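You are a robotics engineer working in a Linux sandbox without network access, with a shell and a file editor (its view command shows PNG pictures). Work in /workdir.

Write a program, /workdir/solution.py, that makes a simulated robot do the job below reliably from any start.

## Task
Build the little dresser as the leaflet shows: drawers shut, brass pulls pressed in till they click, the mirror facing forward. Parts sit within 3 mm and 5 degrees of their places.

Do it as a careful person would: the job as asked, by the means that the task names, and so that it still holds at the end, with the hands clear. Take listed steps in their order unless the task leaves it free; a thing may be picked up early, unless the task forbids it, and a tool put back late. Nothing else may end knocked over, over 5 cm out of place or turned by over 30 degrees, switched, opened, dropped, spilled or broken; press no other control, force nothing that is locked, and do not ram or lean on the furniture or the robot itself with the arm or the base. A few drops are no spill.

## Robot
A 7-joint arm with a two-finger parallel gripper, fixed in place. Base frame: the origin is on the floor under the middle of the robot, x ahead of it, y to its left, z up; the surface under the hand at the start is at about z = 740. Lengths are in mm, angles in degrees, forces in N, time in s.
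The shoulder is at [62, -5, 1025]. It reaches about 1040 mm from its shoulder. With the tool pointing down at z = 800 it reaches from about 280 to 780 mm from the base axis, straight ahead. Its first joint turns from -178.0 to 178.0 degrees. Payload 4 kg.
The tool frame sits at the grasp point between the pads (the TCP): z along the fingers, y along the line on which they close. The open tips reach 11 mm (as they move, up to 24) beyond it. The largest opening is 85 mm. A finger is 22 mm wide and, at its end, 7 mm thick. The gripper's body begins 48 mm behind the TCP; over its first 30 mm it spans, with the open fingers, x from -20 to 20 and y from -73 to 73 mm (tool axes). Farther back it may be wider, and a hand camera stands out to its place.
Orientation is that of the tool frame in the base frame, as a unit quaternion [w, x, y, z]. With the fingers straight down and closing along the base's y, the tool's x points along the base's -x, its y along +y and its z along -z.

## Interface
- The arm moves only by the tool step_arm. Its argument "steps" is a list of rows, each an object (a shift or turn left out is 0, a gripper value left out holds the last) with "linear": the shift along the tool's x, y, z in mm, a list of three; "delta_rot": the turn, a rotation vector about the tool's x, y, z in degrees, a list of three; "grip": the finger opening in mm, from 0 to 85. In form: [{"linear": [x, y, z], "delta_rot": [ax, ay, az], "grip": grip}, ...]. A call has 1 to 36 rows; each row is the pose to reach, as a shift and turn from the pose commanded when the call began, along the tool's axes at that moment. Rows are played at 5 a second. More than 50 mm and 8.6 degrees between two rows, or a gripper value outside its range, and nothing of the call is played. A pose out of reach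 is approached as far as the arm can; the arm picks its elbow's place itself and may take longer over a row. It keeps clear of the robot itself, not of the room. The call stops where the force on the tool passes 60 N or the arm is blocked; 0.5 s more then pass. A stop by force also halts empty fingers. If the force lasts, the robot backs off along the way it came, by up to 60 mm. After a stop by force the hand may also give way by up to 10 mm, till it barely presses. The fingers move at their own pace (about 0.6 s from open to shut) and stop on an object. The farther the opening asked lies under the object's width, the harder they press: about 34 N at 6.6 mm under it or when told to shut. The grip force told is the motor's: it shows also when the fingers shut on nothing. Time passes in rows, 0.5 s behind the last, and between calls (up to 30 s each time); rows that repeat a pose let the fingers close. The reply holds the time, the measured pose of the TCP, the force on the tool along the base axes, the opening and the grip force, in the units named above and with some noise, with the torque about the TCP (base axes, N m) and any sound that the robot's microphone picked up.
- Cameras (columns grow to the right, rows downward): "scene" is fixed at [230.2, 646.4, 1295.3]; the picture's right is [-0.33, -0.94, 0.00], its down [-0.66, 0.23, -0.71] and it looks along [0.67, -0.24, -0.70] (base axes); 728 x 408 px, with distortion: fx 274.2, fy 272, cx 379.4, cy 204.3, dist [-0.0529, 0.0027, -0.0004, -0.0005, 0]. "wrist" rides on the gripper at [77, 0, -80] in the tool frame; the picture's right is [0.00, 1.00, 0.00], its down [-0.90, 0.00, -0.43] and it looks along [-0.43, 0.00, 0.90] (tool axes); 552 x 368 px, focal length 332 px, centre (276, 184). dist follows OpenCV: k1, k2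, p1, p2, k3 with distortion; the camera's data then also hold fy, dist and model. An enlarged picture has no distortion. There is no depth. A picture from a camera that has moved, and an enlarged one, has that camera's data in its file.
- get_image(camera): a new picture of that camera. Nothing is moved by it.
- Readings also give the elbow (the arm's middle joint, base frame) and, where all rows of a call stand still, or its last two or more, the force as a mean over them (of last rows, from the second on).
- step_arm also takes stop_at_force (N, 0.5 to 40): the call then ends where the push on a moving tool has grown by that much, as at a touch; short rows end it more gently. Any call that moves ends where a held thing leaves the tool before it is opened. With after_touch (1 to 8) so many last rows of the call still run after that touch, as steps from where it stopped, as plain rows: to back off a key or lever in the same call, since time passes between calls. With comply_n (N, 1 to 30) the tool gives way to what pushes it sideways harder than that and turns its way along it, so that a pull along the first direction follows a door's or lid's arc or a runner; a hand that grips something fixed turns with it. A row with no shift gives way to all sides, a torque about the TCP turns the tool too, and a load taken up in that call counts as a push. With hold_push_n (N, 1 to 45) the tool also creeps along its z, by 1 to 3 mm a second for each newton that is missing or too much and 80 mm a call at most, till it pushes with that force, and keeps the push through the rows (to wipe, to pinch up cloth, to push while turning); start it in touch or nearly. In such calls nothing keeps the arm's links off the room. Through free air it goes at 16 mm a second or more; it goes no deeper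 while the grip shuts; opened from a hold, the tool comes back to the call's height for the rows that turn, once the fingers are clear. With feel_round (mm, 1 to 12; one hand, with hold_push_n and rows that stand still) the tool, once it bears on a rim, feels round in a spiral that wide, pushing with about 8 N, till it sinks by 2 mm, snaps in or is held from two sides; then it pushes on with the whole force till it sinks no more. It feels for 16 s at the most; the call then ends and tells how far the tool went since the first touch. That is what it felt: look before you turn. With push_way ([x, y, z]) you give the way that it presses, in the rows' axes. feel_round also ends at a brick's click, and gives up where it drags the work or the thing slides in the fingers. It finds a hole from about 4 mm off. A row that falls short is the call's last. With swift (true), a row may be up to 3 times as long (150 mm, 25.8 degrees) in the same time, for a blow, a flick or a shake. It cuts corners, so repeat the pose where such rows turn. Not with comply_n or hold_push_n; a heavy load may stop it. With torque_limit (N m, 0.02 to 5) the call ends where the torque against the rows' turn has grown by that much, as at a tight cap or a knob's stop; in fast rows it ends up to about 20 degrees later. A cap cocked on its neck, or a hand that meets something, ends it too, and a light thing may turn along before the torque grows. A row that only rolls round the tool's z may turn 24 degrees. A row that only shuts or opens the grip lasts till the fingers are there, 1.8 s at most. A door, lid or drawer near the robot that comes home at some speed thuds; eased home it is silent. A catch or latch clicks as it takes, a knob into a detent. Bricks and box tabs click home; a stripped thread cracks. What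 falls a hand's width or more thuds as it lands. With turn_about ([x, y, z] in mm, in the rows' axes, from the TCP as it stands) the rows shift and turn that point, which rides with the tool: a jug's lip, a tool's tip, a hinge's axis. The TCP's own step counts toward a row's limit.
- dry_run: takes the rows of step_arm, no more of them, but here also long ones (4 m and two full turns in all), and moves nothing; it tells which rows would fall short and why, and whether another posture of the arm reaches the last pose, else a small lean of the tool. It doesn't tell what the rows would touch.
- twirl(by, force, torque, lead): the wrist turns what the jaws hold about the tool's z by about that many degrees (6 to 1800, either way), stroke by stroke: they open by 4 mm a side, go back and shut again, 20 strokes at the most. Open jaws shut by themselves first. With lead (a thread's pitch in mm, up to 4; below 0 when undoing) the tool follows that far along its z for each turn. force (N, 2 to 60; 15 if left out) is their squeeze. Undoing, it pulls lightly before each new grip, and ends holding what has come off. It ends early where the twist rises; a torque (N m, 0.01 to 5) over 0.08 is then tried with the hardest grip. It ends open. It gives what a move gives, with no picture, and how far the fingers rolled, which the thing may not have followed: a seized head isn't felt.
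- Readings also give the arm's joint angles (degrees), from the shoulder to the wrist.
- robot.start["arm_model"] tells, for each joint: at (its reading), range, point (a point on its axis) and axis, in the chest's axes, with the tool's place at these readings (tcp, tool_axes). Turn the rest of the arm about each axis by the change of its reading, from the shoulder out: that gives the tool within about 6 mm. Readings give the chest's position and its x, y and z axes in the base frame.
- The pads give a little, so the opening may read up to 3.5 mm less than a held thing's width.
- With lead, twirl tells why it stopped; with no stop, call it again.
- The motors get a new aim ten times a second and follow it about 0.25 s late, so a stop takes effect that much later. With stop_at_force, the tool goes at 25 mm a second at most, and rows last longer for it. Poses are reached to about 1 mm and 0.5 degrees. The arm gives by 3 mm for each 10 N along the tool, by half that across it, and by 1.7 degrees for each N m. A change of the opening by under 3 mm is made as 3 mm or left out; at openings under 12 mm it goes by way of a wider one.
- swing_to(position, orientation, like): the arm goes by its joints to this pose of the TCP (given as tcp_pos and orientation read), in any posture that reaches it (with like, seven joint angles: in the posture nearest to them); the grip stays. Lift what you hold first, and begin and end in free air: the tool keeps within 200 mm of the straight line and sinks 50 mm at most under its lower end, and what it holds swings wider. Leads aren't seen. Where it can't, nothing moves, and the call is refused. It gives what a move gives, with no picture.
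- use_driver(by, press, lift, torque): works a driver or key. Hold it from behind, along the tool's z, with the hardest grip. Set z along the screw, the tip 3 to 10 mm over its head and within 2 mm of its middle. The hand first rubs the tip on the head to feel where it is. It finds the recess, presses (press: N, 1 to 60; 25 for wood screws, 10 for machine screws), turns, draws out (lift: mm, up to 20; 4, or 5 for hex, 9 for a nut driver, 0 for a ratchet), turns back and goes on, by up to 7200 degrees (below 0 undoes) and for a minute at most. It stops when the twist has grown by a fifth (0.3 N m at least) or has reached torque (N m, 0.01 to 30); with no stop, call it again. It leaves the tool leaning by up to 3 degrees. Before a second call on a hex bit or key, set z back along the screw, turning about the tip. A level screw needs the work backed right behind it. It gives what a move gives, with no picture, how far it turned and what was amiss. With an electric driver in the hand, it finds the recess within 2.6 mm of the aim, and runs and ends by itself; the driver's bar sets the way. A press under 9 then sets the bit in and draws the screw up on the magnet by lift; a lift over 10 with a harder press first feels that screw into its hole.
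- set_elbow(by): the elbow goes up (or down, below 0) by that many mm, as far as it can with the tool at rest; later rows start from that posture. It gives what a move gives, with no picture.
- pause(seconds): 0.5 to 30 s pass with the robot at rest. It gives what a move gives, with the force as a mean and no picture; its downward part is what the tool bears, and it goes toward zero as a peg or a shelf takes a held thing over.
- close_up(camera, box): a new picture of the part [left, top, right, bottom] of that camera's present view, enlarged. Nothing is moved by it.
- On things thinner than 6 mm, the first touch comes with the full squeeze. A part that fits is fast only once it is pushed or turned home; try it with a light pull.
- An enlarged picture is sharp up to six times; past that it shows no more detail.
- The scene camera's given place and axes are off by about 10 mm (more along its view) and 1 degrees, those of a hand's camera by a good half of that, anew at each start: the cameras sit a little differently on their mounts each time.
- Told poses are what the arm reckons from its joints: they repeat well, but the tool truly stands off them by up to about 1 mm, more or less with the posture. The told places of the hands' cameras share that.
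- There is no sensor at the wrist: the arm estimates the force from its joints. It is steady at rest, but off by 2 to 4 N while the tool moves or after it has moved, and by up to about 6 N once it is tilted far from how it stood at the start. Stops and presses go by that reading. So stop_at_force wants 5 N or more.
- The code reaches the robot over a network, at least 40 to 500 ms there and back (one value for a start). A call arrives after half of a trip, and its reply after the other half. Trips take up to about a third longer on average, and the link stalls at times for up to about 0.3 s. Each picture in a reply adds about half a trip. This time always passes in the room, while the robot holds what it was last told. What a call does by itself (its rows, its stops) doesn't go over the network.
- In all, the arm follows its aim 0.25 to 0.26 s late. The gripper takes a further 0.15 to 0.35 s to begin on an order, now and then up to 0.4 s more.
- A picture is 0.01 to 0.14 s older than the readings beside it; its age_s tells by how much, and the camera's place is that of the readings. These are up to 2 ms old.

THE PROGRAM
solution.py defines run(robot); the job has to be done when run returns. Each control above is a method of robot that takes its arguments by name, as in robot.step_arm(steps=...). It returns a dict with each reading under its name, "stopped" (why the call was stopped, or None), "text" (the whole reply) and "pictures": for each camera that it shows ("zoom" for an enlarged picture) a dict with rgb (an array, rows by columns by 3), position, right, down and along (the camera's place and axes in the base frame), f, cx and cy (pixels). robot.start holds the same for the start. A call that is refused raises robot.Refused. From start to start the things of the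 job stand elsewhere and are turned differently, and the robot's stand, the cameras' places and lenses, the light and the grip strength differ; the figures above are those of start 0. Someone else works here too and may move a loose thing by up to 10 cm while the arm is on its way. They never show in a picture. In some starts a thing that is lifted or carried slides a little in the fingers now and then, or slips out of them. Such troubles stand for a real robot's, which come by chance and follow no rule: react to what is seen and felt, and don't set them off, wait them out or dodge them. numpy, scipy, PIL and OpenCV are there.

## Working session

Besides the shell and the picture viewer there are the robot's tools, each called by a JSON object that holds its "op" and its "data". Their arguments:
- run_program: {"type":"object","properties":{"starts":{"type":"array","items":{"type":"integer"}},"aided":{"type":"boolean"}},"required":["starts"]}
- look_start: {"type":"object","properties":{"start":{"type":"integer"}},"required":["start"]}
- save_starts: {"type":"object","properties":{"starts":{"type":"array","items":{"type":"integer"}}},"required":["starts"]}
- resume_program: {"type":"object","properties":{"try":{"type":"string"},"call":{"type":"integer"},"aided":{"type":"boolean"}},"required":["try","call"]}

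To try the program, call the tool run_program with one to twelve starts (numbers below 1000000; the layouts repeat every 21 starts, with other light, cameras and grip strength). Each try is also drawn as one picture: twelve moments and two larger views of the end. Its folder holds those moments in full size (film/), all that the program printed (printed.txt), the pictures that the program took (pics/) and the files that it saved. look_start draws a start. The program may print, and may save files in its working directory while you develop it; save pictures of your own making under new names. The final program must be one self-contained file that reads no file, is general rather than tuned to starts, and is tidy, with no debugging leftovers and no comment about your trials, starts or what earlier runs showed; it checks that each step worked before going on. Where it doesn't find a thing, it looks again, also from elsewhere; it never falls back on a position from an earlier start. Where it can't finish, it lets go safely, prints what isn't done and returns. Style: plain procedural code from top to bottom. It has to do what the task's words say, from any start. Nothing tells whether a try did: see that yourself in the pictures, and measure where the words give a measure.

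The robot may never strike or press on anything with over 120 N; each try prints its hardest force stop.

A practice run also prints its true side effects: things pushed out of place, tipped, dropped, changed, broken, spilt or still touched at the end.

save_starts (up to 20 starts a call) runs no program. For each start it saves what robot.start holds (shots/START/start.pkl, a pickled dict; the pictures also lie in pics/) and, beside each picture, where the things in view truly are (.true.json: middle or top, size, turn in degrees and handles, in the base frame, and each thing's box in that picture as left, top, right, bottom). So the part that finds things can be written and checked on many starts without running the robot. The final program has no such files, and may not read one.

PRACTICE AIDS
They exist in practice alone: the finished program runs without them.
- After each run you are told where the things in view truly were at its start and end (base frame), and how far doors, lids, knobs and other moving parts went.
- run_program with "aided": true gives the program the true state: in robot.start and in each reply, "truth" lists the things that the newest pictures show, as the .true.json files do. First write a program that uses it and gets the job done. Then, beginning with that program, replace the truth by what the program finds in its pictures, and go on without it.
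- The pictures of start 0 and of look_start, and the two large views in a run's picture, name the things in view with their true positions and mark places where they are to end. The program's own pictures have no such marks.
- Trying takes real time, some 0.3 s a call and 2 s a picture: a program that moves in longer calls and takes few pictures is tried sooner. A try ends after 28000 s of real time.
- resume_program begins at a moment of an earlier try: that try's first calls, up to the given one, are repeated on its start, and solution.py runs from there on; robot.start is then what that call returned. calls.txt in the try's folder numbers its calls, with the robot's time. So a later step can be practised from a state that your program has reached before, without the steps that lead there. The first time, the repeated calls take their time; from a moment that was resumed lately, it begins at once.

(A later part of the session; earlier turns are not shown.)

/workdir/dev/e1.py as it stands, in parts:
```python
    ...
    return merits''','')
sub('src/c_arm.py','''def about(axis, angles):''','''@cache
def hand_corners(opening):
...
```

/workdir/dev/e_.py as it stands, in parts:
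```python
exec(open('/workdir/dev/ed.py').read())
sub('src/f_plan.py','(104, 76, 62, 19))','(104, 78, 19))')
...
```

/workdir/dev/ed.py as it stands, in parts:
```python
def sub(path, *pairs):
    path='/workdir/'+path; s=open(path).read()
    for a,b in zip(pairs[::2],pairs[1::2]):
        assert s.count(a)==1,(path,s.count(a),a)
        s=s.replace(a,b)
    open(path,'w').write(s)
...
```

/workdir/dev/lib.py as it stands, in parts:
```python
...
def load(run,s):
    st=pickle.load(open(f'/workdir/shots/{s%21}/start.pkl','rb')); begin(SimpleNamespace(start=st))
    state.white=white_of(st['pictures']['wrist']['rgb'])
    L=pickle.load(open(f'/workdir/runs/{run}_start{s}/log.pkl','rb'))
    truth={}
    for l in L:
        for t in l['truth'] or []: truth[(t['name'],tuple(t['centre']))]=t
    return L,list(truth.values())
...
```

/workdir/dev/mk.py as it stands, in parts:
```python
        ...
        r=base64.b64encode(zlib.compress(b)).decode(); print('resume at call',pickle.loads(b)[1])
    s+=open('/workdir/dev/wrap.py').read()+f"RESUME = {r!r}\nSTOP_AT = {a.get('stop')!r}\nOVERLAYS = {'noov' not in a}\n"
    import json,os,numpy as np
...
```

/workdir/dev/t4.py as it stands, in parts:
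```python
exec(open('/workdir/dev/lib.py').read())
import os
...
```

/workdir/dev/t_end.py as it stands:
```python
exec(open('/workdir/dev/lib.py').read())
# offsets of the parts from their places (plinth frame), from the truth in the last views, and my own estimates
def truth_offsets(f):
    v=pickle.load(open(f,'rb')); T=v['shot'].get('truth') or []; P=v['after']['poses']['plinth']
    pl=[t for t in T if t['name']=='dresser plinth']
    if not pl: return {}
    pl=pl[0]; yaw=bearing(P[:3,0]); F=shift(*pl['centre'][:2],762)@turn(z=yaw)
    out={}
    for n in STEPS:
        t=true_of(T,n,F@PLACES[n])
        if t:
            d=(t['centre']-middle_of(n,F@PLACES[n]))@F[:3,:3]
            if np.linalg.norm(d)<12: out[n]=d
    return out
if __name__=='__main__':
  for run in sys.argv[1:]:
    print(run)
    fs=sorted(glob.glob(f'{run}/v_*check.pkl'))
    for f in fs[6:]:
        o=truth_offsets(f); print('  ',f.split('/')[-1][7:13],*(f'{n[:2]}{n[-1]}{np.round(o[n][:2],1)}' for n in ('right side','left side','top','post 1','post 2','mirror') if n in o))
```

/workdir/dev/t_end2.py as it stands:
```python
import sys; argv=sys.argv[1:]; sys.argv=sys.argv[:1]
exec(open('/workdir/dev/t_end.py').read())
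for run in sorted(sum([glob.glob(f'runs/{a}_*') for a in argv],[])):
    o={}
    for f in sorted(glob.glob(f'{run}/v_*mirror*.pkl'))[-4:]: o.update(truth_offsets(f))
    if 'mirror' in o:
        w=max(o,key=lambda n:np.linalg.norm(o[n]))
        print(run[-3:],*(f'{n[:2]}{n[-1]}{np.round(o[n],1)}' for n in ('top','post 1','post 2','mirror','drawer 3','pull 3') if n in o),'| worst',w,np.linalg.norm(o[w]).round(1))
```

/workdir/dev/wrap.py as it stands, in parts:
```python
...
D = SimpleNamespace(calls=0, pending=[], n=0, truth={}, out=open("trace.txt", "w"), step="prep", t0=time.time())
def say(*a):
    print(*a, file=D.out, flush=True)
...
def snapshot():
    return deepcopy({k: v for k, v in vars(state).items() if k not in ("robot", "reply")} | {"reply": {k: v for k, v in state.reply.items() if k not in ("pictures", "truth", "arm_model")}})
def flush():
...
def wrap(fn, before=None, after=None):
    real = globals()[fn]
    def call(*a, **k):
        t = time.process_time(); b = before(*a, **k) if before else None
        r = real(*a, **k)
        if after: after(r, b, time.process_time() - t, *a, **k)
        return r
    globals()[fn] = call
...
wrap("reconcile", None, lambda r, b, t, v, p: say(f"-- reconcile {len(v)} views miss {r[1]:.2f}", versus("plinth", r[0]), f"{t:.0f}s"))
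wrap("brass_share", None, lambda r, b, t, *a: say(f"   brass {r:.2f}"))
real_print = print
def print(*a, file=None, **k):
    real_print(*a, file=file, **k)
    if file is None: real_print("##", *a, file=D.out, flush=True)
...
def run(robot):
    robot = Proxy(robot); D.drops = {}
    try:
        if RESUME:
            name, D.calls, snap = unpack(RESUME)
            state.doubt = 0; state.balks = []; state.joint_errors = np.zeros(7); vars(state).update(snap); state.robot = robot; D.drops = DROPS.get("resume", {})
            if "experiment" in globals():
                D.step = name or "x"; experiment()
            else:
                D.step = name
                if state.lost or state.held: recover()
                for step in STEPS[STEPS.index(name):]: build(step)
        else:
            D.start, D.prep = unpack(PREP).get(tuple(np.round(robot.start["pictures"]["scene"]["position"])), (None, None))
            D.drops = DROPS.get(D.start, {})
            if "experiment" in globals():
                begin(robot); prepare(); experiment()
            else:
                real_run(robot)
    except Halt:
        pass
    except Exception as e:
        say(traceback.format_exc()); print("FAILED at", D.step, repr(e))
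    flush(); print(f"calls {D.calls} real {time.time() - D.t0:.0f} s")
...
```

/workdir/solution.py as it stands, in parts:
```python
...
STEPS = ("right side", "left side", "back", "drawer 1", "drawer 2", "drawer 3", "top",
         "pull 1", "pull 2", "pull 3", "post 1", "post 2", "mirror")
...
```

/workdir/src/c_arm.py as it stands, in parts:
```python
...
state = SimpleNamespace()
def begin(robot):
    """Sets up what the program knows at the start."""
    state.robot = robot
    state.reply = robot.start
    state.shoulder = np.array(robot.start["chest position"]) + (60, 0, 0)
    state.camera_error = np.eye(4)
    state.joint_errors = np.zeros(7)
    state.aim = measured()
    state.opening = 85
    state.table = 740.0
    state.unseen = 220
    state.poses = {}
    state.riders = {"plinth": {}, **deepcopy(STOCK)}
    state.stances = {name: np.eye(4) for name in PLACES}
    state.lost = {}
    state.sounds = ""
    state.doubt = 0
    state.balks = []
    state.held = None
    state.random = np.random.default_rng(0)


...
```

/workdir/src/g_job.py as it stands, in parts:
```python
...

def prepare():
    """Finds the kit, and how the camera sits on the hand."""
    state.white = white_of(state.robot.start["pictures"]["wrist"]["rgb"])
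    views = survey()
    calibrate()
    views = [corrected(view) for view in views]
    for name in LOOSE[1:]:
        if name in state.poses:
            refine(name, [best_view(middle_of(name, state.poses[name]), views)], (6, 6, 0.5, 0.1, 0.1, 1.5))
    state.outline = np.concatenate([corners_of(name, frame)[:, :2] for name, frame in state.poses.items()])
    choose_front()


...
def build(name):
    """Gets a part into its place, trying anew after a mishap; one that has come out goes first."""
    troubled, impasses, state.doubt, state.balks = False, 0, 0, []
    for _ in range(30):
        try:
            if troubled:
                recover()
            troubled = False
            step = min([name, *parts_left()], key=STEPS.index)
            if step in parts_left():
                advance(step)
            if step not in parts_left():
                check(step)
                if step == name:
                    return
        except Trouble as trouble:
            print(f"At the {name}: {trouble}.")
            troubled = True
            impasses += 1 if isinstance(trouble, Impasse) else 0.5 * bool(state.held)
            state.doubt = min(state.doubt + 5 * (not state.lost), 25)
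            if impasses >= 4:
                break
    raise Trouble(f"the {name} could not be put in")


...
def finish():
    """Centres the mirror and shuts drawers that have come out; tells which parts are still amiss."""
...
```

```bash
cd /workdir; python3 - <<'EOF'
exec(open('/workdir/dev/ed.py').read())
p='/workdir/src/g_job.py'; s=open(p).read()
print(s.count('except Trouble as trouble'))
s=s.replace('except Trouble as trouble','except state.mishaps as trouble'); open(p,'w').write(s)
sub('src/c_arm.py','''    state.reply = robot.start
''','''    state.mishaps = (Trouble, robot.Refused, ValueError)
    state.reply = robot.start
''')
sub('dev/lib.py','begin(SimpleNamespace(start=st))','begin(SimpleNamespace(start=st,Refused=KeyError))')
sub('dev/wrap.py','if k not in ("robot", "reply")}','if k not in ("robot", "reply", "mishaps")}','state.robot = robot; D.drops','state.robot = robot; state.mishaps = (Trouble, robot.Refused); D.drops',
'''                for step in STEPS[STEPS.index(name):]: build(step)
''','''                for step in STEPS[STEPS.index(name):]: build(step)
                print(finish())
''',
'''def prepare():
    if D.prep:''','''def prepare():
    state.mishaps = state.mishaps[:2]
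    if D.prep:''',
'wrap("brass_share"','wrap("inspect", None, lambda r, b, t: say("-- inspect", *(f"{k[:2]}{k[-1]}{v[:3].round(1)}" for k, v in r.items())))\nwrap("brass_share"')
EOF
python3 dev/mk.py noov; python3 -m pyflakes solution.py 2>/dev/null | head
```

```text
4
2748 lines
```

{"op": "run_program", "data": {"starts": [137,143,145,140,126,127,128,129,130,131,132,133], "aided": true}}

```text
start 137: the program ran to its end; ended at 1451 s after 535 calls; force stops 0; side effects: none; picture: runs/031_start137/film.png
truly, at the start (base frame, mm): dresser plinth middle [408.0, 158.0, 751.0], turned 15.0 degrees; left dresser side middle [608.0, 379.0, 821.0], turned -91.0 degrees; right dresser side middle [607.0, 322.0, 821.0], turned -91.0 degrees; back panel middle [607.0, 451.0, 810.0], turned -1.0 degrees; little drawer middle [346.0, -118.0, 760.0], turned -84.0 degrees; little drawer middle [497.0, -85.0, 760.0], turned -90.0 degrees; little drawer middle [417.0, -304.0, 760.0], turned -178.0 degrees; dresser top middle [394.0, 442.0, 758.0], turned -83.0 degrees; mirror post middle [605.0, -86.0, 793.0], turned -98.0 degrees; mirror post middle [598.0, -135.0, 793.0], turned -98.0 degrees; framed mirror middle [608.0, 511.0, 796.0], turned -1.0 degrees; brass pull middle [674.0, -1.0, 755.0], turned -91.0 degrees; brass pull middle [673.0, -41.0, 755.0], turned -91.0 degrees; brass pull middle [672.0, -81.0, 755.0], turned -91.0 degrees; knob holder middle [673.0, -41.0, 746.0], turned -91.0 degrees; post holder middle [602.0, -111.0, 748.0], turned -98.0 degrees
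truly, at the end (base frame, mm): dresser plinth middle [408.0, 158.0, 751.0], turned 15.0 degrees; left dresser side middle [493.0, 177.0, 822.0], turned -165.0 degrees; right dresser side middle [325.0, 131.0, 822.0], turned -165.0 degrees; back panel middle [422.0, 105.0, 825.0], turned -165.0 degrees; little drawer middle [405.0, 166.0, 866.0], turned -165.0 degrees; little drawer middle [407.0, 167.0, 824.0], turned -165.0 degrees; little drawer middle [406.0, 167.0, 782.0], turned -165.0 degrees; dresser top middle [408.0, 157.0, 908.0], turned -165.0 degrees; mirror post middle [486.0, 140.0, 947.0], turned -165.0 degrees; mirror post middle [350.0, 103.0, 947.0], turned -165.0 degrees; framed mirror middle [418.0, 121.0, 976.0], turned -165.0 degrees; brass pull middle [391.0, 224.0, 783.0], turned -165.0 degrees; brass pull middle [391.0, 224.0, 825.0], turned -165.0 degrees; brass pull middle [390.0, 223.0, 867.0], turned -165.0 degrees; knob holder middle [673.0, -41.0, 746.0], turned -91.0 degrees; dresser leaflet middle [823.0, 90.0, 873.0], turned -90.0 degrees
The dresser is built.
calls 535 real 2309 s

start 143: the program ran to its end; ended at 1136 s after 502 calls; force stops 0; side effects: none; picture: runs/031_start143/film.png
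truly, at the start (base frame, mm): dresser plinth middle [358.0, 475.0, 751.0], turned -21.0 degrees; left dresser side middle [195.0, 693.0, 821.0], turned -30.0 degrees; right dresser side middle [244.0, 664.0, 821.0], turned -30.0 degrees; back panel middle [132.0, 727.0, 810.0], turned 60.0 degrees; little drawer middle [331.0, 218.0, 760.0], turned -49.0 degrees; little drawer middle [512.0, 265.0, 760.0], turned -43.0 degrees; little drawer middle [598.0, 76.0, 760.0], turned -139.0 degrees; dresser top middle [45.0, 494.0, 758.0], turned -50.0 degrees; mirror post middle [635.0, 282.0, 793.0], turned -46.0 degrees; mirror post middle [670.0, 246.0, 793.0], turned -46.0 degrees; framed mirror middle [80.0, 757.0, 796.0], turned 60.0 degrees; brass pull middle [519.0, 389.0, 755.0], turned -43.0 degrees; brass pull middle [549.0, 362.0, 755.0], turned -43.0 degrees; brass pull middle [578.0, 335.0, 755.0], turned -43.0 degrees; knob holder middle [549.0, 362.0, 746.0], turned -43.0 degrees; post holder middle [652.0, 264.0, 748.0], turned -46.0 degrees
truly, at the end (base frame, mm): dresser plinth middle [358.0, 475.0, 751.0], turned -21.0 degrees; right dresser side middle [440.0, 447.0, 822.0], turned -21.0 degrees; little drawer middle [356.0, 466.0, 782.0], turned -21.0 degrees; little drawer middle [356.0, 466.0, 824.0], turned -21.0 degrees; little drawer middle [356.0, 466.0, 866.0], turned -21.0 degrees; dresser top middle [359.0, 475.0, 908.0], turned -21.0 degrees; mirror post middle [306.0, 535.0, 947.0], turned -21.0 degrees; mirror post middle [437.0, 485.0, 947.0], turned -21.0 degrees; framed mirror middle [372.0, 510.0, 976.0], turned -21.0 degrees; brass pull middle [334.0, 410.0, 783.0], turned -21.0 degrees; brass pull middle [334.0, 411.0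, 825.0], turned -21.0 degrees; brass pull middle [334.0, 411.0, 867.0], turned -21.0 degrees; dresser leaflet middle [642.0, 512.0, 873.0], turned -46.0 degrees; knob holder middle [548.0, 362.0, 746.0], turned -43.0 degrees
The dresser is built.
calls 500 real 2003 s

start 145: the program ran to its end; ended at 1201 s after 509 calls; force stops 0; side effects: none; picture: runs/031_start145/film.png
truly, at the start (base frame, mm): dresser plinth middle [340.0, 372.0, 751.0], turned -70.0 degrees; left dresser side middle [218.0, 659.0, 821.0], turned -33.0 degrees; right dresser side middle [266.0, 628.0, 821.0], turned -33.0 degrees; back panel middle [157.0, 696.0, 810.0], turned 57.0 degrees; little drawer middle [429.0, 125.0, 760.0], turned -45.0 degrees; little drawer middle [545.0, 233.0, 760.0], turned -51.0 degrees; little drawer middle [576.0, 9.0, 760.0], turned -132.0 degrees; dresser top middle [47.0, 510.0, 758.0], turned -42.0 degrees; mirror post middle [727.0, 255.0, 793.0], turned -42.0 degrees; mirror post middle [764.0, 221.0, 793.0], turned -42.0 degrees; framed mirror middle [107.0, 729.0, 796.0], turned 57.0 degrees; brass pull middle [544.0, 392.0, 755.0], turned -46.0 degrees; brass pull middle [572.0, 363.0, 755.0], turned -46.0 degrees; brass pull middle [600.0, 334.0, 755.0], turned -46.0 degrees
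truly, at the end (base frame, mm): dresser plinth middle [340.0, 372.0, 751.0], turned -70.0 degrees; left dresser side middle [366.0, 289.0, 822.0], turned 110.0 degrees; right dresser side middle [307.0, 452.0, 822.0], turned 110.0 degrees; little drawer middle [349.0, 374.0, 866.0], turned 110.0 degrees; little drawer middle [349.0, 376.0, 782.0], turned 110.0 degrees; little drawer middle [348.0, 376.0, 824.0], turned 110.0 degrees; dresser top middle [339.0, 372.0, 908.0], turned 110.0 degrees; mirror post middle [328.0, 293.0, 947.0], turned 110.0 degrees; mirror post middle [280.0, 425.0, 947.0], turned 110.0 degrees; framed mirror middle [304.0, 359.0, 976.0], turned 110.0 degrees; brass pull middle [404.0, 396.0, 783.0], turned 110.0 degrees; brass pull middle [404.0, 396.0, 825.0], turned 110.0 degrees; brass pull middle [405.0, 395.0, 867.0], turned 110.0 degrees; dresser leaflet middle [630.0, 523.0, 873.0], turned -39.0 degrees; knob holder middle [571.0, 363.0, 746.0], turned -47.0 degrees
The dresser is built.
calls 509 real 2149 s

start 140: the program ran to its end; ended at 1468 s after 591 calls; force stops 0; side effects: none; picture: runs/031_start140/film.png
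truly, at the start (base frame, mm): dresser plinth middle [508.0, 112.0, 751.0], turned 18.0 degrees; left dresser side middle [596.0, 339.0, 821.0], turned -85.0 degrees; right dresser side middle [602.0, 283.0, 821.0], turned -85.0 degrees; back panel middle [588.0, 410.0, 810.0], turned 5.0 degrees; little drawer middle [331.0, -112.0, 760.0], turned -96.0 degrees; little drawer middle [494.0, -123.0, 760.0], turned -85.0 degrees; little drawer middle [400.0, -315.0, 760.0], turned 177.0 degrees; dresser top middle [349.0, 371.0, 758.0], turned 98.0 degrees; mirror post middle [634.0, -214.0, 793.0], turned -78.0 degrees; mirror post middle [644.0, -263.0, 793.0], turned -78.0 degrees; framed mirror middle [582.0, 470.0, 796.0], turned 5.0 degrees; brass pull middle [626.0, -34.0, 755.0], turned -98.0 degrees; brass pull middle [620.0, -74.0, 755.0], turned -98.0 degrees; brass pull middle [615.0, -114.0, 755.0], turned -98.0 degrees; knob holder middle [620.0, -74.0, 746.0], turned -98.0 degrees; post holder middle [639.0, -239.0, 748.0], turned -78.0 degrees
truly, at the end (base frame, mm): dresser plinth middle [508.0, 112.0, 751.0], turned 18.0 degrees; left dresser side middle [592.0, 134.0, 822.0], turned -162.0 degrees; right dresser side middle [427.0, 81.0, 822.0], turned -162.0 degrees; back panel middle [525.0, 60.0, 825.0], turned -162.0 degrees; little drawer middle [506.0, 120.0, 866.0], turned -162.0 degrees; little drawer middle [504.0, 120.0, 824.0], turned -162.0 degrees; little drawer middle [506.0, 121.0, 782.0], turned -162.0 degrees; dresser top middle [508.0, 110.0, 908.0], turned -162.0 degrees; mirror post middle [586.0, 97.0, 947.0], turned -162.0 degrees; mirror post middle [453.0, 53.0, 947.0], turned -162.0 degrees; framed mirror middle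 [519.0, 75.0, 976.0], turned -162.0 degrees; brass pull middle [488.0, 177.0, 783.0], turned -162.0 degrees; brass pull middle [486.0, 176.0, 825.0], turned -162.0 degrees; brass pull middle [488.0, 177.0, 867.0], turned -162.0 degrees; dresser leaflet middle [799.0, -11.0, 873.0], turned -86.0 degrees; knob holder middle [621.0, -72.0, 746.0], turned -98.0 degrees
The dresser is built.
calls 591 real 2417 s

start 126: the program ran to its end; ended at 1481 s after 646 calls; force stops 0; side effects: none; picture: runs/031_start126/film.png
truly, at the start (base frame, mm): dresser plinth middle [467.0, 203.0, 751.0], turned 93.0 degrees; left dresser side middle [592.0, 455.0, 821.0], turned -99.0 degrees; right dresser side middle [584.0, 398.0, 821.0], turned -99.0 degrees; back panel middle [601.0, 526.0, 810.0], turned -9.0 degrees; little drawer middle [344.0, -77.0, 760.0], turned -102.0 degrees; little drawer middle [505.0, -41.0, 760.0], turned -95.0 degrees; little drawer middle [435.0, -302.0, 760.0], turned -168.0 degrees; dresser top middle [370.0, 519.0, 758.0], turned 82.0 degrees; mirror post middle [602.0, -209.0, 793.0], turned -114.0 degrees; mirror post middle [582.0, -254.0, 793.0], turned -114.0 degrees; framed mirror middle [610.0, 585.0, 796.0], turned -9.0 degrees; brass pull middle [617.0, 44.0, 755.0], turned -91.0 degrees; brass pull middle [616.0, 4.0, 755.0], turned -91.0 degrees; brass pull middle [615.0, -36.0, 755.0], turned -91.0 degrees; post holder middle [592.0, -231.0, 748.0], turned -114.0 degrees; knob holder middle [616.0, 4.0, 746.0], turned -91.0 degrees
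truly, at the end (base frame, mm): dresser plinth middle [467.0, 203.0, 751.0], turned 93.0 degrees; left dresser side middle [467.0, 116.0, 822.0], turned 93.0 degrees; right dresser side middle [459.0, 289.0, 822.0], turned 93.0 degrees; back panel middle [414.0, 201.0, 825.0], turned 93.0 degrees; little drawer middle [476.0, 203.0, 866.0], turned 93.0 degrees; little drawer middle [476.0, 202.0, 824.0], turned 93.0 degrees; little drawer middle [477.0, 204.0, 782.0], turned 93.0 degrees; dresser top middle [466.0, 203.0, 908.0], turned 93.0 degrees; mirror post middle [433.0, 130.0, 947.0], turned 93.0 degrees; mirror post middle [425.0, 271.0, 947.0], turned 93.0 degrees; framed mirror middle [429.0, 201.0, 976.0], turned 93.0 degrees; brass pull middle [536.0, 207.0, 783.0], turned 93.0 degrees; brass pull middle [535.0, 205.0, 825.0], turned 93.0 degrees; brass pull middle [535.0, 205.0, 867.0], turned 93.0 degrees; dresser leaflet middle [792.0, 32.0, 873.0], turned -89.0 degrees; knob holder middle [616.0, 2.0, 746.0], turned -90.0 degrees
At the drawer 3: the fingers were stopped on their way to the drawer 3.
At the pull 1: the pull 1 slipped out of the fingers.
At the pull 1: the pull 1 slipped out of the fingers.
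The dresser is built.
calls 646 real 2387 s

start 127: the program ran to its end; ended at 1205 s after 517 calls; force stops 0; side effects: none; picture: runs/031_start127/film.png
truly, at the start (base frame, mm): dresser plinth middle [497.0, 19.0, 751.0], turned -81.0 degrees; left dresser side middle [569.0, 271.0, 821.0], turned -103.0 degrees; right dresser side middle [556.0, 215.0, 821.0], turned -103.0 degrees; back panel middle [584.0, 341.0, 810.0], turned -13.0 degrees; little drawer middle [328.0, -227.0, 760.0], turned -82.0 degrees; little drawer middle [507.0, -218.0, 760.0], turned -96.0 degrees; little drawer middle [383.0, -423.0, 760.0], turned 177.0 degrees; dresser top middle [355.0, 272.0, 758.0], turned -92.0 degrees; mirror post middle [630.0, -272.0, 793.0], turned -104.0 degrees; mirror post middle [617.0, -321.0, 793.0], turned -104.0 degrees; framed mirror middle [597.0, 399.0, 796.0], turned -13.0 degrees; brass pull middle [665.0, -126.0, 755.0], turned -96.0 degrees; brass pull middle [661.0, -166.0, 755.0], turned -96.0 degrees; brass pull middle [657.0, -206.0, 755.0], turned -96.0 degrees; dresser leaflet middle [815.0, -78.0, 873.0], turned -92.0 degrees; panel rack middle [575.0, 306.0, 750.0], turned -103.0 degrees
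truly, at the end (base frame, mm): dresser plinth middle [497.0, 19.0, 751.0], turned -81.0 degrees; left dresser side middle [505.0, -68.0, 822.0], turned 99.0 degrees; right dresser side middle [479.0, 104.0, 822.0], turned 99.0 degrees; back panel middle [444.0, 10.0, 825.0], turned 99.0 degrees; little drawer middle [505.0, 19.0, 824.0], turned 99.0 degrees; little drawer middle [506.0, 19.0, 782.0], turned 99.0 degrees; dresser top middle [496.0, 18.0, 908.0], turned 99.0 degrees; mirror post middle [449.0, 82.0, 947.0], turned -81.0 degrees; mirror post middle [469.0, -57.0, 947.0], turned -82.0 degrees; framed mirror middle [459.0, 12.0, 976.0], turned 98.0 degrees; brass pull middle [564.0, 28.0, 825.0], turned 99.0 degrees; brass pull middle [564.0, 28.0, 867.0], turned 99.0 degrees; dresser leaflet middle [815.0, -78.0, 873.0], turned -92.0 degrees; knob holder middle [661.0, -166.0, 746.0], turned -96.0 degrees; post holder middle [624.0, -296.0, 748.0], turned -104.0 degrees
The dresser is built.
calls 517 real 2142 s

start 128: the program ran to its end; ended at 1372 s after 550 calls; force stops 0; side effects: none; picture: runs/031_start128/film.png
truly, at the start (base frame, mm): dresser plinth middle [303.0, 479.0, 751.0], turned -136.0 degrees; left dresser side middle [251.0, 694.0, 821.0], turned -49.0 degrees; right dresser side middle [288.0, 651.0, 821.0], turned -49.0 degrees; back panel middle [203.0, 747.0, 810.0], turned 41.0 degrees; little drawer middle [379.0, 246.0, 760.0], turned -44.0 degrees; little drawer middle [499.0, 327.0, 760.0], turned -50.0 degrees; little drawer middle [635.0, 156.0, 760.0], turned -170.0 degrees; dresser top middle [-17.0, 646.0, 758.0], turned 134.0 degrees; mirror post middle [637.0, 406.0, 793.0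], turned -53.0 degrees; mirror post middle [667.0, 366.0, 793.0], turned -53.0 degrees; framed mirror middle [163.0, 792.0, 796.0], turned 41.0 degrees; brass pull middle [480.0, 571.0, 755.0], turned -50.0 degrees; brass pull middle [505.0, 540.0, 755.0], turned -50.0 degrees; brass pull middle [531.0, 510.0, 755.0], turned -50.0 degrees
truly, at the end (base frame, mm): dresser plinth middle [303.0, 479.0, 751.0], turned -136.0 degrees; left dresser side middle [239.0, 422.0, 822.0], turned 44.0 degrees; right dresser side middle [362.0, 543.0, 822.0], turned 44.0 degrees; back panel middle [266.0, 518.0, 825.0], turned 44.0 degrees; little drawer middle [310.0, 473.0, 866.0], turned 44.0 degrees; little drawer middle [309.0, 472.0, 782.0], turned 44.0 degrees; little drawer middle [310.0, 474.0, 824.0], turned 44.0 degrees; dresser top middle [303.0, 480.0, 908.0], turned 44.0 degrees; mirror post middle [326.0, 555.0, 947.0], turned 44.0 degrees; mirror post middle [226.0, 457.0, 947.0], turned -135.0 degrees; framed mirror middle [277.0, 507.0, 976.0], turned 44.0 degrees; brass pull middle [350.0, 430.0, 783.0], turned 44.0 degrees; brass pull middle [351.0, 431.0, 825.0], turned 44.0 degrees; brass pull middle [351.0, 431.0, 867.0], turned 44.0 degrees; knob holder middle [505.0, 541.0, 746.0], turned -52.0 degrees; dresser leaflet middle [674.0, 601.0, 873.0], turned -49.0 degrees
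The dresser is built.
calls 549 real 2238 s

start 129: the program ran to its end; ended at 3134 s after 1441 calls; force stops 0; side effects: none; picture: runs/031_start129/film.png
truly, at the start (base frame, mm): dresser plinth middle [249.0, 360.0, 751.0], turned -146.0 degrees; left dresser side middle [222.0, 691.0, 821.0], turned -46.0 degrees; right dresser side middle [261.0, 650.0, 821.0], turned -46.0 degrees; back panel middle [171.0, 741.0, 810.0], turned 44.0 degrees; little drawer middle [359.0, 176.0, 760.0], turned -44.0 degrees; little drawer middle [492.0, 297.0, 760.0], turned -47.0 degrees; little drawer middle [619.0, 68.0, 760.0], turned -149.0 degrees; dresser top middle [62.0, 507.0, 758.0], turned 140.0 degrees; mirror post middle [615.0, 385.0, 793.0], turned -53.0 degrees; mirror post middle [645.0, 345.0, 793.0], turned -53.0 degrees; framed mirror middle [129.0, 784.0, 796.0], turned 44.0 degrees; brass pull middle [498.0, 497.0, 755.0], turned -52.0 degrees; brass pull middle [523.0, 466.0, 755.0], turned -52.0 degrees; brass pull middle [548.0, 434.0, 755.0], turned -52.0 degrees; post holder middle [630.0, 365.0, 748.0], turned -53.0 degrees; knob holder middle [523.0, 466.0, 746.0], turned -52.0 degrees
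truly, at the end (base frame, mm): dresser plinth middle [249.0, 360.0, 751.0], turned -146.0 degrees; left dresser side middle [175.0, 315.0, 822.0], turned 34.0 degrees; right dresser side middle [319.0, 411.0, 822.0], turned 34.0 degrees; back panel middle [219.0, 405.0, 825.0], turned 34.0 degrees; little drawer middle [254.0, 352.0, 866.0], turned 34.0 degrees; little drawer middle [255.0, 353.0, 782.0], turned 34.0 degrees; little drawer middle [255.0, 353.0, 824.0], turned 34.0 degrees; dresser top middle [248.0, 360.0, 908.0], turned 34.0 degrees; mirror post middle [169.0, 352.0, 947.0], turned 33.0 degrees; mirror post middle [286.0, 430.0, 947.0], turned 34.0 degrees; framed mirror middle [226.0, 391.0, 976.0], turned 33.0 degrees; brass pull middle [288.0, 304.0, 783.0], turned 34.0 degrees; brass pull middle [287.0, 304.0, 825.0], turned 34.0 degrees; brass pull middle [287.0, 303.0, 867.0], turned 34.0 degrees; knob holder middle [523.0, 465.0, 746.0], turned -52.0 degrees
At the back: the back met something on its way in.
At the back: the back is not where it was.
At the back: the fingers missed the back.
At the back: the fingers missed the back.
At the back: the back is not where it was.
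At the back: the back is not where it was.
At the back: the back is not to be found.
At the drawer 1: the drawer 1 slipped out of the fingers.
At the pull 2: the pull 2 slipped out of the fingers.
The dresser is built.
calls 1437 real 3853 s

start 130: the program ran to its end; ended at 1265 s after 537 calls; force stops 0; side effects: none; picture: runs/031_start130/film.png
truly, at the start (base frame, mm): dresser plinth middle [284.0, 329.0, 751.0], turned -86.0 degrees; left dresser side middle [192.0, 634.0, 821.0], turned -70.0 degrees; right dresser side middle [211.0, 580.0, 821.0], turned -70.0 degrees; back panel middle [166.0, 701.0, 810.0], turned 20.0 degrees; little drawer middle [435.0, 136.0, 760.0], turned -46.0 degrees; little drawer middle [559.0, 237.0, 760.0], turned -49.0 degrees; little drawer middle [670.0, 36.0, 760.0], turned -120.0 degrees; dresser top middle [31.0, 490.0, 758.0], turned 137.0 degrees; mirror post middle [719.0, 243.0, 793.0], turned -40.0 degrees; mirror post middle [757.0, 211.0, 793.0], turned -40.0 degrees; framed mirror middle [146.0, 757.0, 796.0], turned 20.0 degrees; brass pull middle [560.0, 452.0, 755.0], turned -74.0 degrees; brass pull middle [571.0, 413.0, 755.0], turned -74.0 degrees; brass pull middle [581.0, 375.0, 755.0], turned -74.0 degrees; knob holder middle [571.0, 413.0, 746.0], turned -74.0 degrees; post holder middle [738.0, 227.0, 748.0], turned -40.0 degrees
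truly, at the end (base frame, mm): dresser plinth middle [284.0, 329.0, 751.0], turned -86.0 degrees; left dresser side middle [286.0, 243.0, 822.0], turned 94.0 degrees; right dresser side middle [274.0, 415.0, 822.0], turned 94.0 degrees; back panel middle [230.0, 326.0, 825.0], turned 94.0 degrees; little drawer middle [293.0, 329.0, 866.0], turned 94.0 degrees; little drawer middle [293.0, 331.0, 782.0], turned 94.0 degrees; little drawer middle [293.0, 331.0, 824.0], turned 94.0 degrees; dresser top middle [284.0, 329.0, 908.0], turned 94.0 degrees; mirror post middle [252.0, 257.0, 947.0], turned -86.0 degrees; mirror post middle [242.0, 396.0, 947.0], turned -86.0 degrees; framed mirror middle [246.0, 327.0, 976.0], turned 94.0 degrees; brass pull middle [352.0, 335.0, 783.0], turned 94.0 degrees; brass pull middle [352.0, 335.0, 825.0], turned 94.0 degrees; brass pull middle [352.0, 333.0, 867.0], turned 94.0 degrees; knob holder middle [571.0, 413.0, 746.0], turned -75.0 degrees
The dresser is built.
calls 537 real 2238 s

start 131: the program ran to its end; ended at 1724 s after 662 calls; force stops 0; side effects: none; picture: runs/031_start131/film.png
truly, at the start (base frame, mm): dresser plinth middle [432.0, -27.0, 751.0], turned 25.0 degrees; left dresser side middle [567.0, 210.0, 821.0], turned -95.0 degrees; right dresser side middle [563.0, 153.0, 821.0], turned -95.0 degrees; back panel middle [571.0, 281.0, 810.0], turned -5.0 degrees; little drawer middle [318.0, -283.0, 760.0], turned -89.0 degrees; little drawer middle [479.0, -275.0, 760.0], turned -97.0 degrees; little drawer middle [465.0, -477.0, 760.0], turned 172.0 degrees; dresser top middle [345.0, 332.0, 758.0], turned 79.0 degrees; mirror post middle [670.0, -283.0, 793.0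], turned -60.0 degrees; mirror post middle [695.0, -326.0, 793.0], turned -60.0 degrees; framed mirror middle [576.0, 341.0, 796.0], turned -5.0 degrees; brass pull middle [695.0, -117.0, 755.0], turned -114.0 degrees; brass pull middle [679.0, -154.0, 755.0], turned -114.0 degrees; brass pull middle [662.0, -190.0, 755.0], turned -114.0 degrees; post holder middle [683.0, -304.0, 748.0], turned -60.0 degrees; knob holder middle [679.0, -154.0, 746.0], turned -114.0 degrees
truly, at the end (base frame, mm): dresser plinth middle [432.0, -27.0, 751.0], turned 25.0 degrees; left dresser side middle [352.0, -59.0, 822.0], turned 25.0 degrees; right dresser side middle [509.0, 14.0, 822.0], turned 25.0 degrees; back panel middle [410.0, 23.0, 825.0], turned 25.0 degrees; little drawer middle [437.0, -34.0, 866.0], turned 25.0 degrees; little drawer middle [436.0, -34.0, 782.0], turned 25.0 degrees; little drawer middle [435.0, -35.0, 824.0], turned 25.0 degrees; dresser top middle [432.0, -26.0, 908.0], turned 25.0 degrees; mirror post middle [353.0, -22.0, 947.0], turned 25.0 degrees; mirror post middle [480.0, 38.0, 947.0], turned 25.0 degrees; framed mirror middle [417.0, 8.0, 976.0], turned 25.0 degrees; brass pull middle [461.0, -88.0, 783.0], turned 25.0 degrees; brass pull middle [461.0, -88.0, 825.0], turned 25.0 degrees; brass pull middle [462.0, -87.0, 867.0], turned -155.0 degrees; knob holder middle [679.0, -156.0, 746.0], turned -114.0 degrees
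At the drawer 3: the fingers missed the drawer 3.
At the pull 1: the pull 1 slipped out of the fingers.
At the pull 3: the pull 3 slipped out of the fingers.
The dresser is built.
calls 662 real 2647 s

start 132: the program ran to its end; ended at 1211 s after 517 calls; force stops 0; side effects: none; picture: runs/031_start132/film.png
truly, at the start (base frame, mm): dresser plinth middle [551.0, 84.0, 751.0], turned 172.0 degrees; left dresser side middle [573.0, 307.0, 821.0], turned -109.0 degrees; right dresser side middle [555.0, 254.0, 821.0], turned -109.0 degrees; back panel middle [595.0, 375.0, 810.0], turned -19.0 degrees; little drawer middle [360.0, -106.0, 760.0], turned -90.0 degrees; little drawer middle [514.0, -232.0, 760.0], turned -90.0 degrees; little drawer middle [448.0, -424.0, 760.0], turned -163.0 degrees; dresser top middle [348.0, 307.0, 758.0], turned 79.0 degrees; mirror post middle [622.0, -269.0, 793.0], turned -88.0 degrees; mirror post middle [624.0, -319.0, 793.0], turned -88.0 degrees; framed mirror middle [615.0, 432.0, 796.0], turned -19.0 degrees; brass pull middle [626.0, -60.0, 755.0], turned -94.0 degrees; brass pull middle [623.0, -100.0, 755.0], turned -94.0 degrees; brass pull middle [620.0, -140.0, 755.0], turned -94.0 degrees; knob holder middle [623.0, -100.0, 746.0], turned -94.0 degrees; post holder middle [623.0, -294.0, 748.0], turned -88.0 degrees
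truly, at the end (base frame, mm): dresser plinth middle [551.0, 84.0, 751.0], turned 172.0 degrees; left dresser side middle [637.0, 68.0, 822.0], turned 172.0 degrees; right dresser side middle [465.0, 92.0, 822.0], turned 172.0 degrees; back panel middle [544.0, 31.0, 825.0], turned 172.0 degrees; little drawer middle [551.0, 93.0, 866.0], turned 172.0 degrees; little drawer middle [551.0, 93.0, 782.0], turned 172.0 degrees; little drawer middle [553.0, 93.0, 824.0], turned 172.0 degrees; dresser top middle [551.0, 83.0, 908.0], turned 172.0 degrees; mirror post middle [476.0, 56.0, 947.0], turned -8.0 degrees; mirror post middle [615.0, 37.0, 947.0], turned -8.0 degrees; framed mirror middle [546.0, 47.0, 976.0], turned 172.0 degrees; brass pull middle [559.0, 152.0, 783.0], turned 172.0 degrees; brass pull middle [561.0, 152.0, 825.0], turned 172.0 degrees; brass pull middle [559.0, 152.0, 867.0], turned 172.0 degrees; dresser leaflet middle [826.0, -72.0, 873.0], turned -88.0 degrees; knob holder middle [623.0, -100.0, 746.0], turned -94.0 degrees
The dresser is built.
calls 517 real 2167 s

start 133: the program ran to its end; ended at 1356 s after 557 calls; force stops 0; side effects: none; picture: runs/031_start133/film.png
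truly, at the start (base frame, mm): dresser plinth middle [518.0, 188.0, 751.0], turned 175.0 degrees; left dresser side middle [570.0, 404.0, 821.0], turned -82.0 degrees; right dresser side middle [578.0, 348.0, 821.0], turned -82.0 degrees; back panel middle [558.0, 474.0, 810.0], turned 8.0 degrees; little drawer middle [360.0, -43.0, 760.0], turned -89.0 degrees; little drawer middle [506.0, -28.0, 760.0], turned -90.0 degrees; little drawer middle [385.0, -289.0, 760.0], turned 179.0 degrees; dresser top middle [344.0, 483.0, 758.0], turned -97.0 degrees; mirror post middle [587.0, -166.0, 793.0], turned -123.0 degrees; mirror post middle [560.0, -208.0, 793.0], turned -123.0 degrees; framed mirror middle [550.0, 534.0, 796.0], turned 8.0 degrees; brass pull middle [677.0, 63.0, 755.0], turned -104.0 degrees; brass pull middle [667.0, 25.0, 755.0], turned -104.0 degrees; brass pull middle [657.0, -14.0, 755.0], turned -104.0 degrees; post holder middle [573.0, -187.0, 748.0], turned -123.0 degrees; knob holder middle [667.0, 25.0, 746.0], turned -104.0 degrees
truly, at the end (base frame, mm): dresser plinth middle [518.0, 188.0, 751.0], turned 175.0 degrees; left dresser side middle [604.0, 176.0, 822.0], turned 175.0 degrees; right dresser side middle [431.0, 191.0, 822.0], turned 175.0 degrees; back panel middle [513.0, 134.0, 825.0], turned 175.0 degrees; little drawer middle [519.0, 196.0, 866.0], turned 175.0 degrees; little drawer middle [518.0, 197.0, 782.0], turned 175.0 degrees; little drawer middle [519.0, 196.0, 824.0], turned 175.0 degrees; dresser top middle [518.0, 187.0, 908.0], turned 175.0 degrees; mirror post middle [585.0, 144.0, 947.0], turned 175.0 degrees; mirror post middle [445.0, 156.0, 947.0], turned 175.0 degrees; framed mirror middle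 [516.0, 150.0, 976.0], turned 175.0 degrees; brass pull middle [523.0, 256.0, 783.0], turned 175.0 degrees; brass pull middle [524.0, 255.0, 825.0], turned 175.0 degrees; brass pull middle [524.0, 255.0, 867.0], turned 175.0 degrees; knob holder middle [667.0, 26.0, 746.0], turned -104.0 degrees; dresser leaflet middle [823.0, 236.0, 873.0], turned -93.0 degrees
The dresser is built.
calls 557 real 2295 s
```

```bash
cd /workdir; cp -r src dev/src_v5; wc -l src/*; ls runs | tail -20; export OMP_NUM_THREADS=1; python3 dev/t_end2.py 031; grep -h -e "-- inspect" -e touch_up runs/031_start*/trace.txt | head -60
```

```text
    76 src/a_head.py
   118 src/b_parts.py
   329 src/c_arm.py
   424 src/d_sight.py
   299 src/dd_loose.py
   206 src/e_round.py
   566 src/f_plan.py
   560 src/g_job.py
  2578 total
030_start138
030_start139
030_start140
030_start141
030_start142
030_start143
030_start144
030_start145
031_start126
031_start127
031_start128
031_start129
031_start130
031_start131
031_start132
031_start133
031_start137
031_start140
031_start143
031_start145
126 top[0.1 1.  0. ] po1[-1.1  0.8  0. ] po2[0.1 1.4 0. ] mir[-0.   1.1  0. ] dr3[-0.5  0.   0. ] pu3[-1.6 -0.   0.4] | worst pull 3 1.6
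127 top[-0.8  1.1  0. ] po1[-0.9  2.2  0. ] po2[-0.5  0.9  0. ] mir[-1.2  1.6  0. ] dr3[-1.2  1.1  0. ] pu3[-1.2  0.4  0.4] | worst post 1 2.4
128 top[0.7 0.7 0. ] po1[-0.5  1.   0. ] po2[-0.5  1.3  0. ] mir[0.9 1.2 0. ] dr3[ 0.8 -0.2  0. ] pu3[0.8 0.1 0.4] | worst drawer 2 1.6
129 top[-0.8  0.5  0. ] po1[-1.2  0.3  0. ] po2[-0.6  1.1  0. ] mir[-2.2  1.5  0. ] dr3[-0.2 -0.4  0. ] pu3[ 0.4 -0.5  0.4] | worst mirror 2.7
130 top[-0. -0.  0.] po1[-0.  -0.9  0. ] po2[-0.7  1.1  0. ] mir[0.2 1.1 0. ] dr3[-0.5  0.   0. ] pu3[ 0.1 -0.1  0.4] | worst pull 1 2.1
131 top[0.4 0.9 0. ] po1[0.5 0.8 0. ] po2[0.9 1.7 0. ] mir[1.2 1.1 0. ] dr3[1.6 0.5 0. ] pu3[1.9 0.9 0.4] | worst pull 3 2.2
132 top[-0.1  1.   0. ] po1[0.3 0.9 0. ] po2[0.5 0.8 0. ] mir[-0.   0.3  0. ] dr3[1.2 0.1 0. ] pu3[ 1.2 -0.5  0.4] | worst pull 1 1.4
133 top[-0.1  1.   0. ] po1[-0.3  1.4  0. ] po2[0.2 0.8 0. ] mir[-1.1  1.   0. ] dr3[-0.3  0.9  0. ] pu3[-0.6  0.7  0.4] | worst mirror 1.5
137 top[0.3 1.  0. ] po1[-0.6  0.8  0. ] po2[0.4 0.9 0. ] mir[0.  1.3 0. ] dr3[0.8 0.5 0. ] pu3[0.3 0.6 0.4] | worst drawer 2 1.4
140 top[0.6 1.9 0. ] po1[0.5 1.4 0. ] po2[0.5 2.1 0. ] mir[1.  1.6 0. ] dr3[-0.6  0.8  0. ] pu3[-1.1  0.   0.4] | worst post 2 2.2
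143 top[0.9 0.4 0. ] po1[-0.3 -0.   0. ] po2[-0.  1.  0.] mir[0.3 0.7 0. ] dr3[ 1.4 -0.1  0. ] pu3[ 0.9 -0.3  0.4] | worst pull 1 1.8
145 top[0.3 0.9 0. ] po1[-0.6  0.5  0. ] po2[-0.1  2.1  0. ] mir[-0.3  1.3  0. ] dr3[-1.1 -0.2  0. ] pu3[ 0.2 -0.9  0.4] | worst post 2 2.1
-- inspect rie[-0.8 -0.1  0.5] lee[ 0.   0.6 -0.1] bak[ 0.3 -0.1 -0. ] dr1[ 0.7 -0.5  0.1] dr2[-1.2  0.5  0.6] dr3[-0.6  0.6  0.6] top[-0.   1.   0.2] po1[-0.3  1.2 -0.3] po2[-0.1  1.2 -0.2] mir[0.9 1.  0.1]
-- inspect rie[-0.3  0.7 -0.3] lee[0.9 0.5 0.2] bak[-0.6  0.1  0.1] dr1[-1.1 -0.9  0.6] dr2[-0.5 -1.2  0.8] dr3[-0.9 -0.8  1.6] top[0.5 0.8 0.6] po1[0.6 1.4 0.2] po2[0.8 0.9 0. ] mir[-0.3  0.2  0.3]
-- inspect rie[-0.   0.6  0.6] lee[ 0.2 -0.1  0.2] bak[-0.  -0.6  0.1] dr1[-1.3 -0.   0.5] dr2[0.  0.5 0.8] dr3[-0.5  0.6  0.7] top[ 0.   0.7 -0.1] po1[-0.3  0.9 -0.2] po2[-0.2  1.  -0.1] mir[-0.4  0.7 -0.3]
-- inspect rie[-0.3  0.7  0.6] lee[0.5 0.  0. ] bak[-0.3 -0.8  0.4] dr1[ 0.3 -0.1  1.2] dr2[0.1 0.5 0.7] dr3[-0.7 -0.2  0.8] top[-0.3  0.7 -0.1] po1[-0.5  0.7 -0.1] po2[-0.1  1.1 -0. ] mir[-2.2  0.7 -0.2]
 #1400 touch_up g30 at [356.2, 347.9, 1118.4] F [ 0 -2  1] w 30.4  
!#1403 touch_up [ 0.  0. 75.] at [234.8, 395.7, 1026.2] F [ 0 -4  0] w 30.4  
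!#1404 touch_up g0 at [234.8, 395.7, 1026.3] F [ 0 -4  0] w 8.0  
 #1405 touch_up [ 2.2 -0.  -0.5] at [236.5, 397.3, 1026.6] F [ 0 -2  3] w 8.0  
 #1406 touch_up g30 at [236.5, 397.3, 1026.6] F [ 0 -2  2] w 30.4  
 #1407 touch_up [ -2.2   0.  -74.5] at [235.0, 395.9, 1101.3] F [ 0 -2  1] w 30.4  
-- inspect rie[-0.3  0.8  0.6] lee[ 0.4 -0.2  0.1] bak[-0.3 -0.8  0.4] dr1[0.1 0.2 1. ] dr2[0.3 0.8 0.6] dr3[-0.9  0.   0.9] top[-0.4  0.8 -0.3] po1[-0.5  1.  -0.5] po2[-0.2  1.3 -0.2] mir[-2.1  0.9 -0. ]
 #1419 touch_up g30 at [355.9, 346.0, 1118.9] F [ 0 -1  2] w 29.6  
 #1422 touch_up [ 0.  0. 75.] at [234.8, 396.5, 1026.3] F [ 1 -1  3] w 29.6  
 #1423 touch_up g0 at [234.9, 396.5, 1026.5] F [ 1 -1  3] w 8.0  
 #1424 touch_up [ 2.1 -0.  -0.5] at [236.1, 397.6, 1026.5] F [ 0 -2  3] w 8.0  
 #1425 touch_up g30 at [236.1, 397.6, 1026.5] F [ 0 -2  3] w 30.4  
 #1426 touch_up [ -2.1   0.  -74.5] at [234.8, 397.0, 1101.6] F [ 0 -2  0] w 30.4  
-- inspect rie[-0.3  1.1  0.5] lee[ 0.4 -0.1  0.1] bak[-0.2 -0.6  0.3] dr1[0.4 0.3 0.6] dr2[0.1 0.9 0.6] dr3[-1.  -0.   0.9] top[-0.3  0.9 -0.4] po1[-0.6  1.  -0.7] po2[-0.2  1.4 -0.4] mir[-1.9  1.   0.1]
-- inspect rie[0.9 0.9 0. ] lee[ 1.2 -0.3 -0.3] bak[-0.   0.1 -0.4] dr1[ 1.4 -0.3  0.8] dr2[ 0.7 -0.1  0.4] dr3[-1.6 -1.2  0.3] top[ 1.4  1.  -0.2] po1[ 0.9  0.3 -0.5] po2[ 0.5  1.4 -0.5] mir[1.  0.9 0.2]
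-- inspect rie[-0.1  1.2 -0.4] lee[0.1 1.  0.1] bak[-0.4  0.5 -0.6] dr1[0.4 0.4 0.4] dr2[-0.7 -0.2 -0.1] dr3[ 1.3  0.9 -0.3] top[ 0.2  1.7 -0.2] po1[ 0.3  1.5 -0.4] po2[ 0.2  1.8 -0.7] mir[ 0.4  1.2 -0.3]
-- inspect rie[-0.6  0.5  0. ] lee[-0.5  0.3  0.3] bak[ 0.  -0.1 -0.1] dr1[0.4 0.1 0.9] dr2[-1.  -0.4  0.2] dr3[ 0.8 -0.3  0.3] top[-0.2  1.2  0.2] po1[ 0.1  1.2 -0. ] po2[ 0.2  1.4 -0.3] mir[-0.8  2.2 -0.3]
-- inspect rie[ 1.3 -0.1 -0.6] lee[1.6 0.4 0.5] bak[ 0.1 -0.4 -0.1] dr1[ 0.3 -0.1  1. ] dr2[0.6 0.  0.7] dr3[-0.4 -1.2  0.9] top[2.1 1.  0.4] po1[ 1.6  1.3 -0.1] po2[ 2.2  0.7 -0.1] mir[ 2.3  0.9 -0.1]
 #536 touch_up g30 at [592.6, 108.0, 1117.8] F [1 0 1] w 30.5  
 #541 touch_up [ 0.  0. 75.] at [506.0, 150.7, 1025.2] F [ 0 -1  2] w 30.5  
 #542 touch_up g0 at [506.0, 150.7, 1025.2] F [ 0 -1  2] w 8.1  
 #543 touch_up [-2.3  0.  -0.5] at [508.2, 150.6, 1025.7] F [-1 -1  1] w 8.1  
 #544 touch_up g30 at [508.3, 150.6, 1025.7] F [-1 -1  1] w 30.0  
 #545 touch_up [  2.3  -0.  -74.5] at [505.9, 150.3, 1100.8] F [-1  0 -1] w 30.0  
-- inspect rie[ 1.3 -0.2 -0.2] lee[ 1.  -0.1  0.3] bak[-0.1 -0.8 -0. ] dr1[0.8 0.  1.4] dr2[0.7 0.3 0.6] dr3[-0.4 -1.2  0.9] top[ 1.6  0.9 -0.1] po1[ 1.3  1.1 -0. ] po2[ 1.9  0.5 -0.1] mir[ 0.6  0.7 -0.1]
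-- inspect rie[-0.6  0.3  0.7] lee[-0.4  0.2 -0.1] bak[-0.8 -0.1  0.2] dr1[-0.9 -0.3  0.9] dr2[-1.5 -0.9  0.2] dr3[-0.3 -0.7  0.2] top[-0.1  0.5  0.1] po1[-0.9  0.4  0.2] po2[-0.3  0.9  0. ] mir[-0.3  0.7 -0.2]
-- inspect rie[-0.6  0.5  0.5] lee[ 0.1  0.6 -0.5] bak[-0.3  0.1 -0.1] dr1[-0.7  0.  -0. ] dr2[0.8 0.5 0.5] dr3[-0.8  0.5  0.6] top[ 0.4  1.1 -0.2] po1[ 0.2  0.9 -0.4] po2[-0.1  1.6 -0.4] mir[ 0.4  1.2 -0.6]
-- inspect rie[-0.4  0.9  0. ] lee[ 0.6 -0.  -0.3] bak[-0.1  0.2 -0.8] dr1[ 0.7 -0.9  0.4] dr2[-0.2  0.3 -0.2] dr3[0.2 0.5 0.1] top[ 0.1  0.8 -0.2] po1[-0.6  0.6 -0.2] po2[ 0.2  1.6 -0.7] mir[ 0.2  0.2 -0.6]
-- inspect rie[0.6 0.9 0.4] lee[ 1.   0.2 -0.1] bak[-0.2  0.2  0.2] dr1[-0.4 -0.1  0.1] dr2[-0.3  0.   0.9] dr3[-1.8 -0.   0.5] top[1.1 1.1 0.1] po1[0.6 0.6 0. ] po2[1.  1.7 0. ] mir[1.1 1.  0.3]
```

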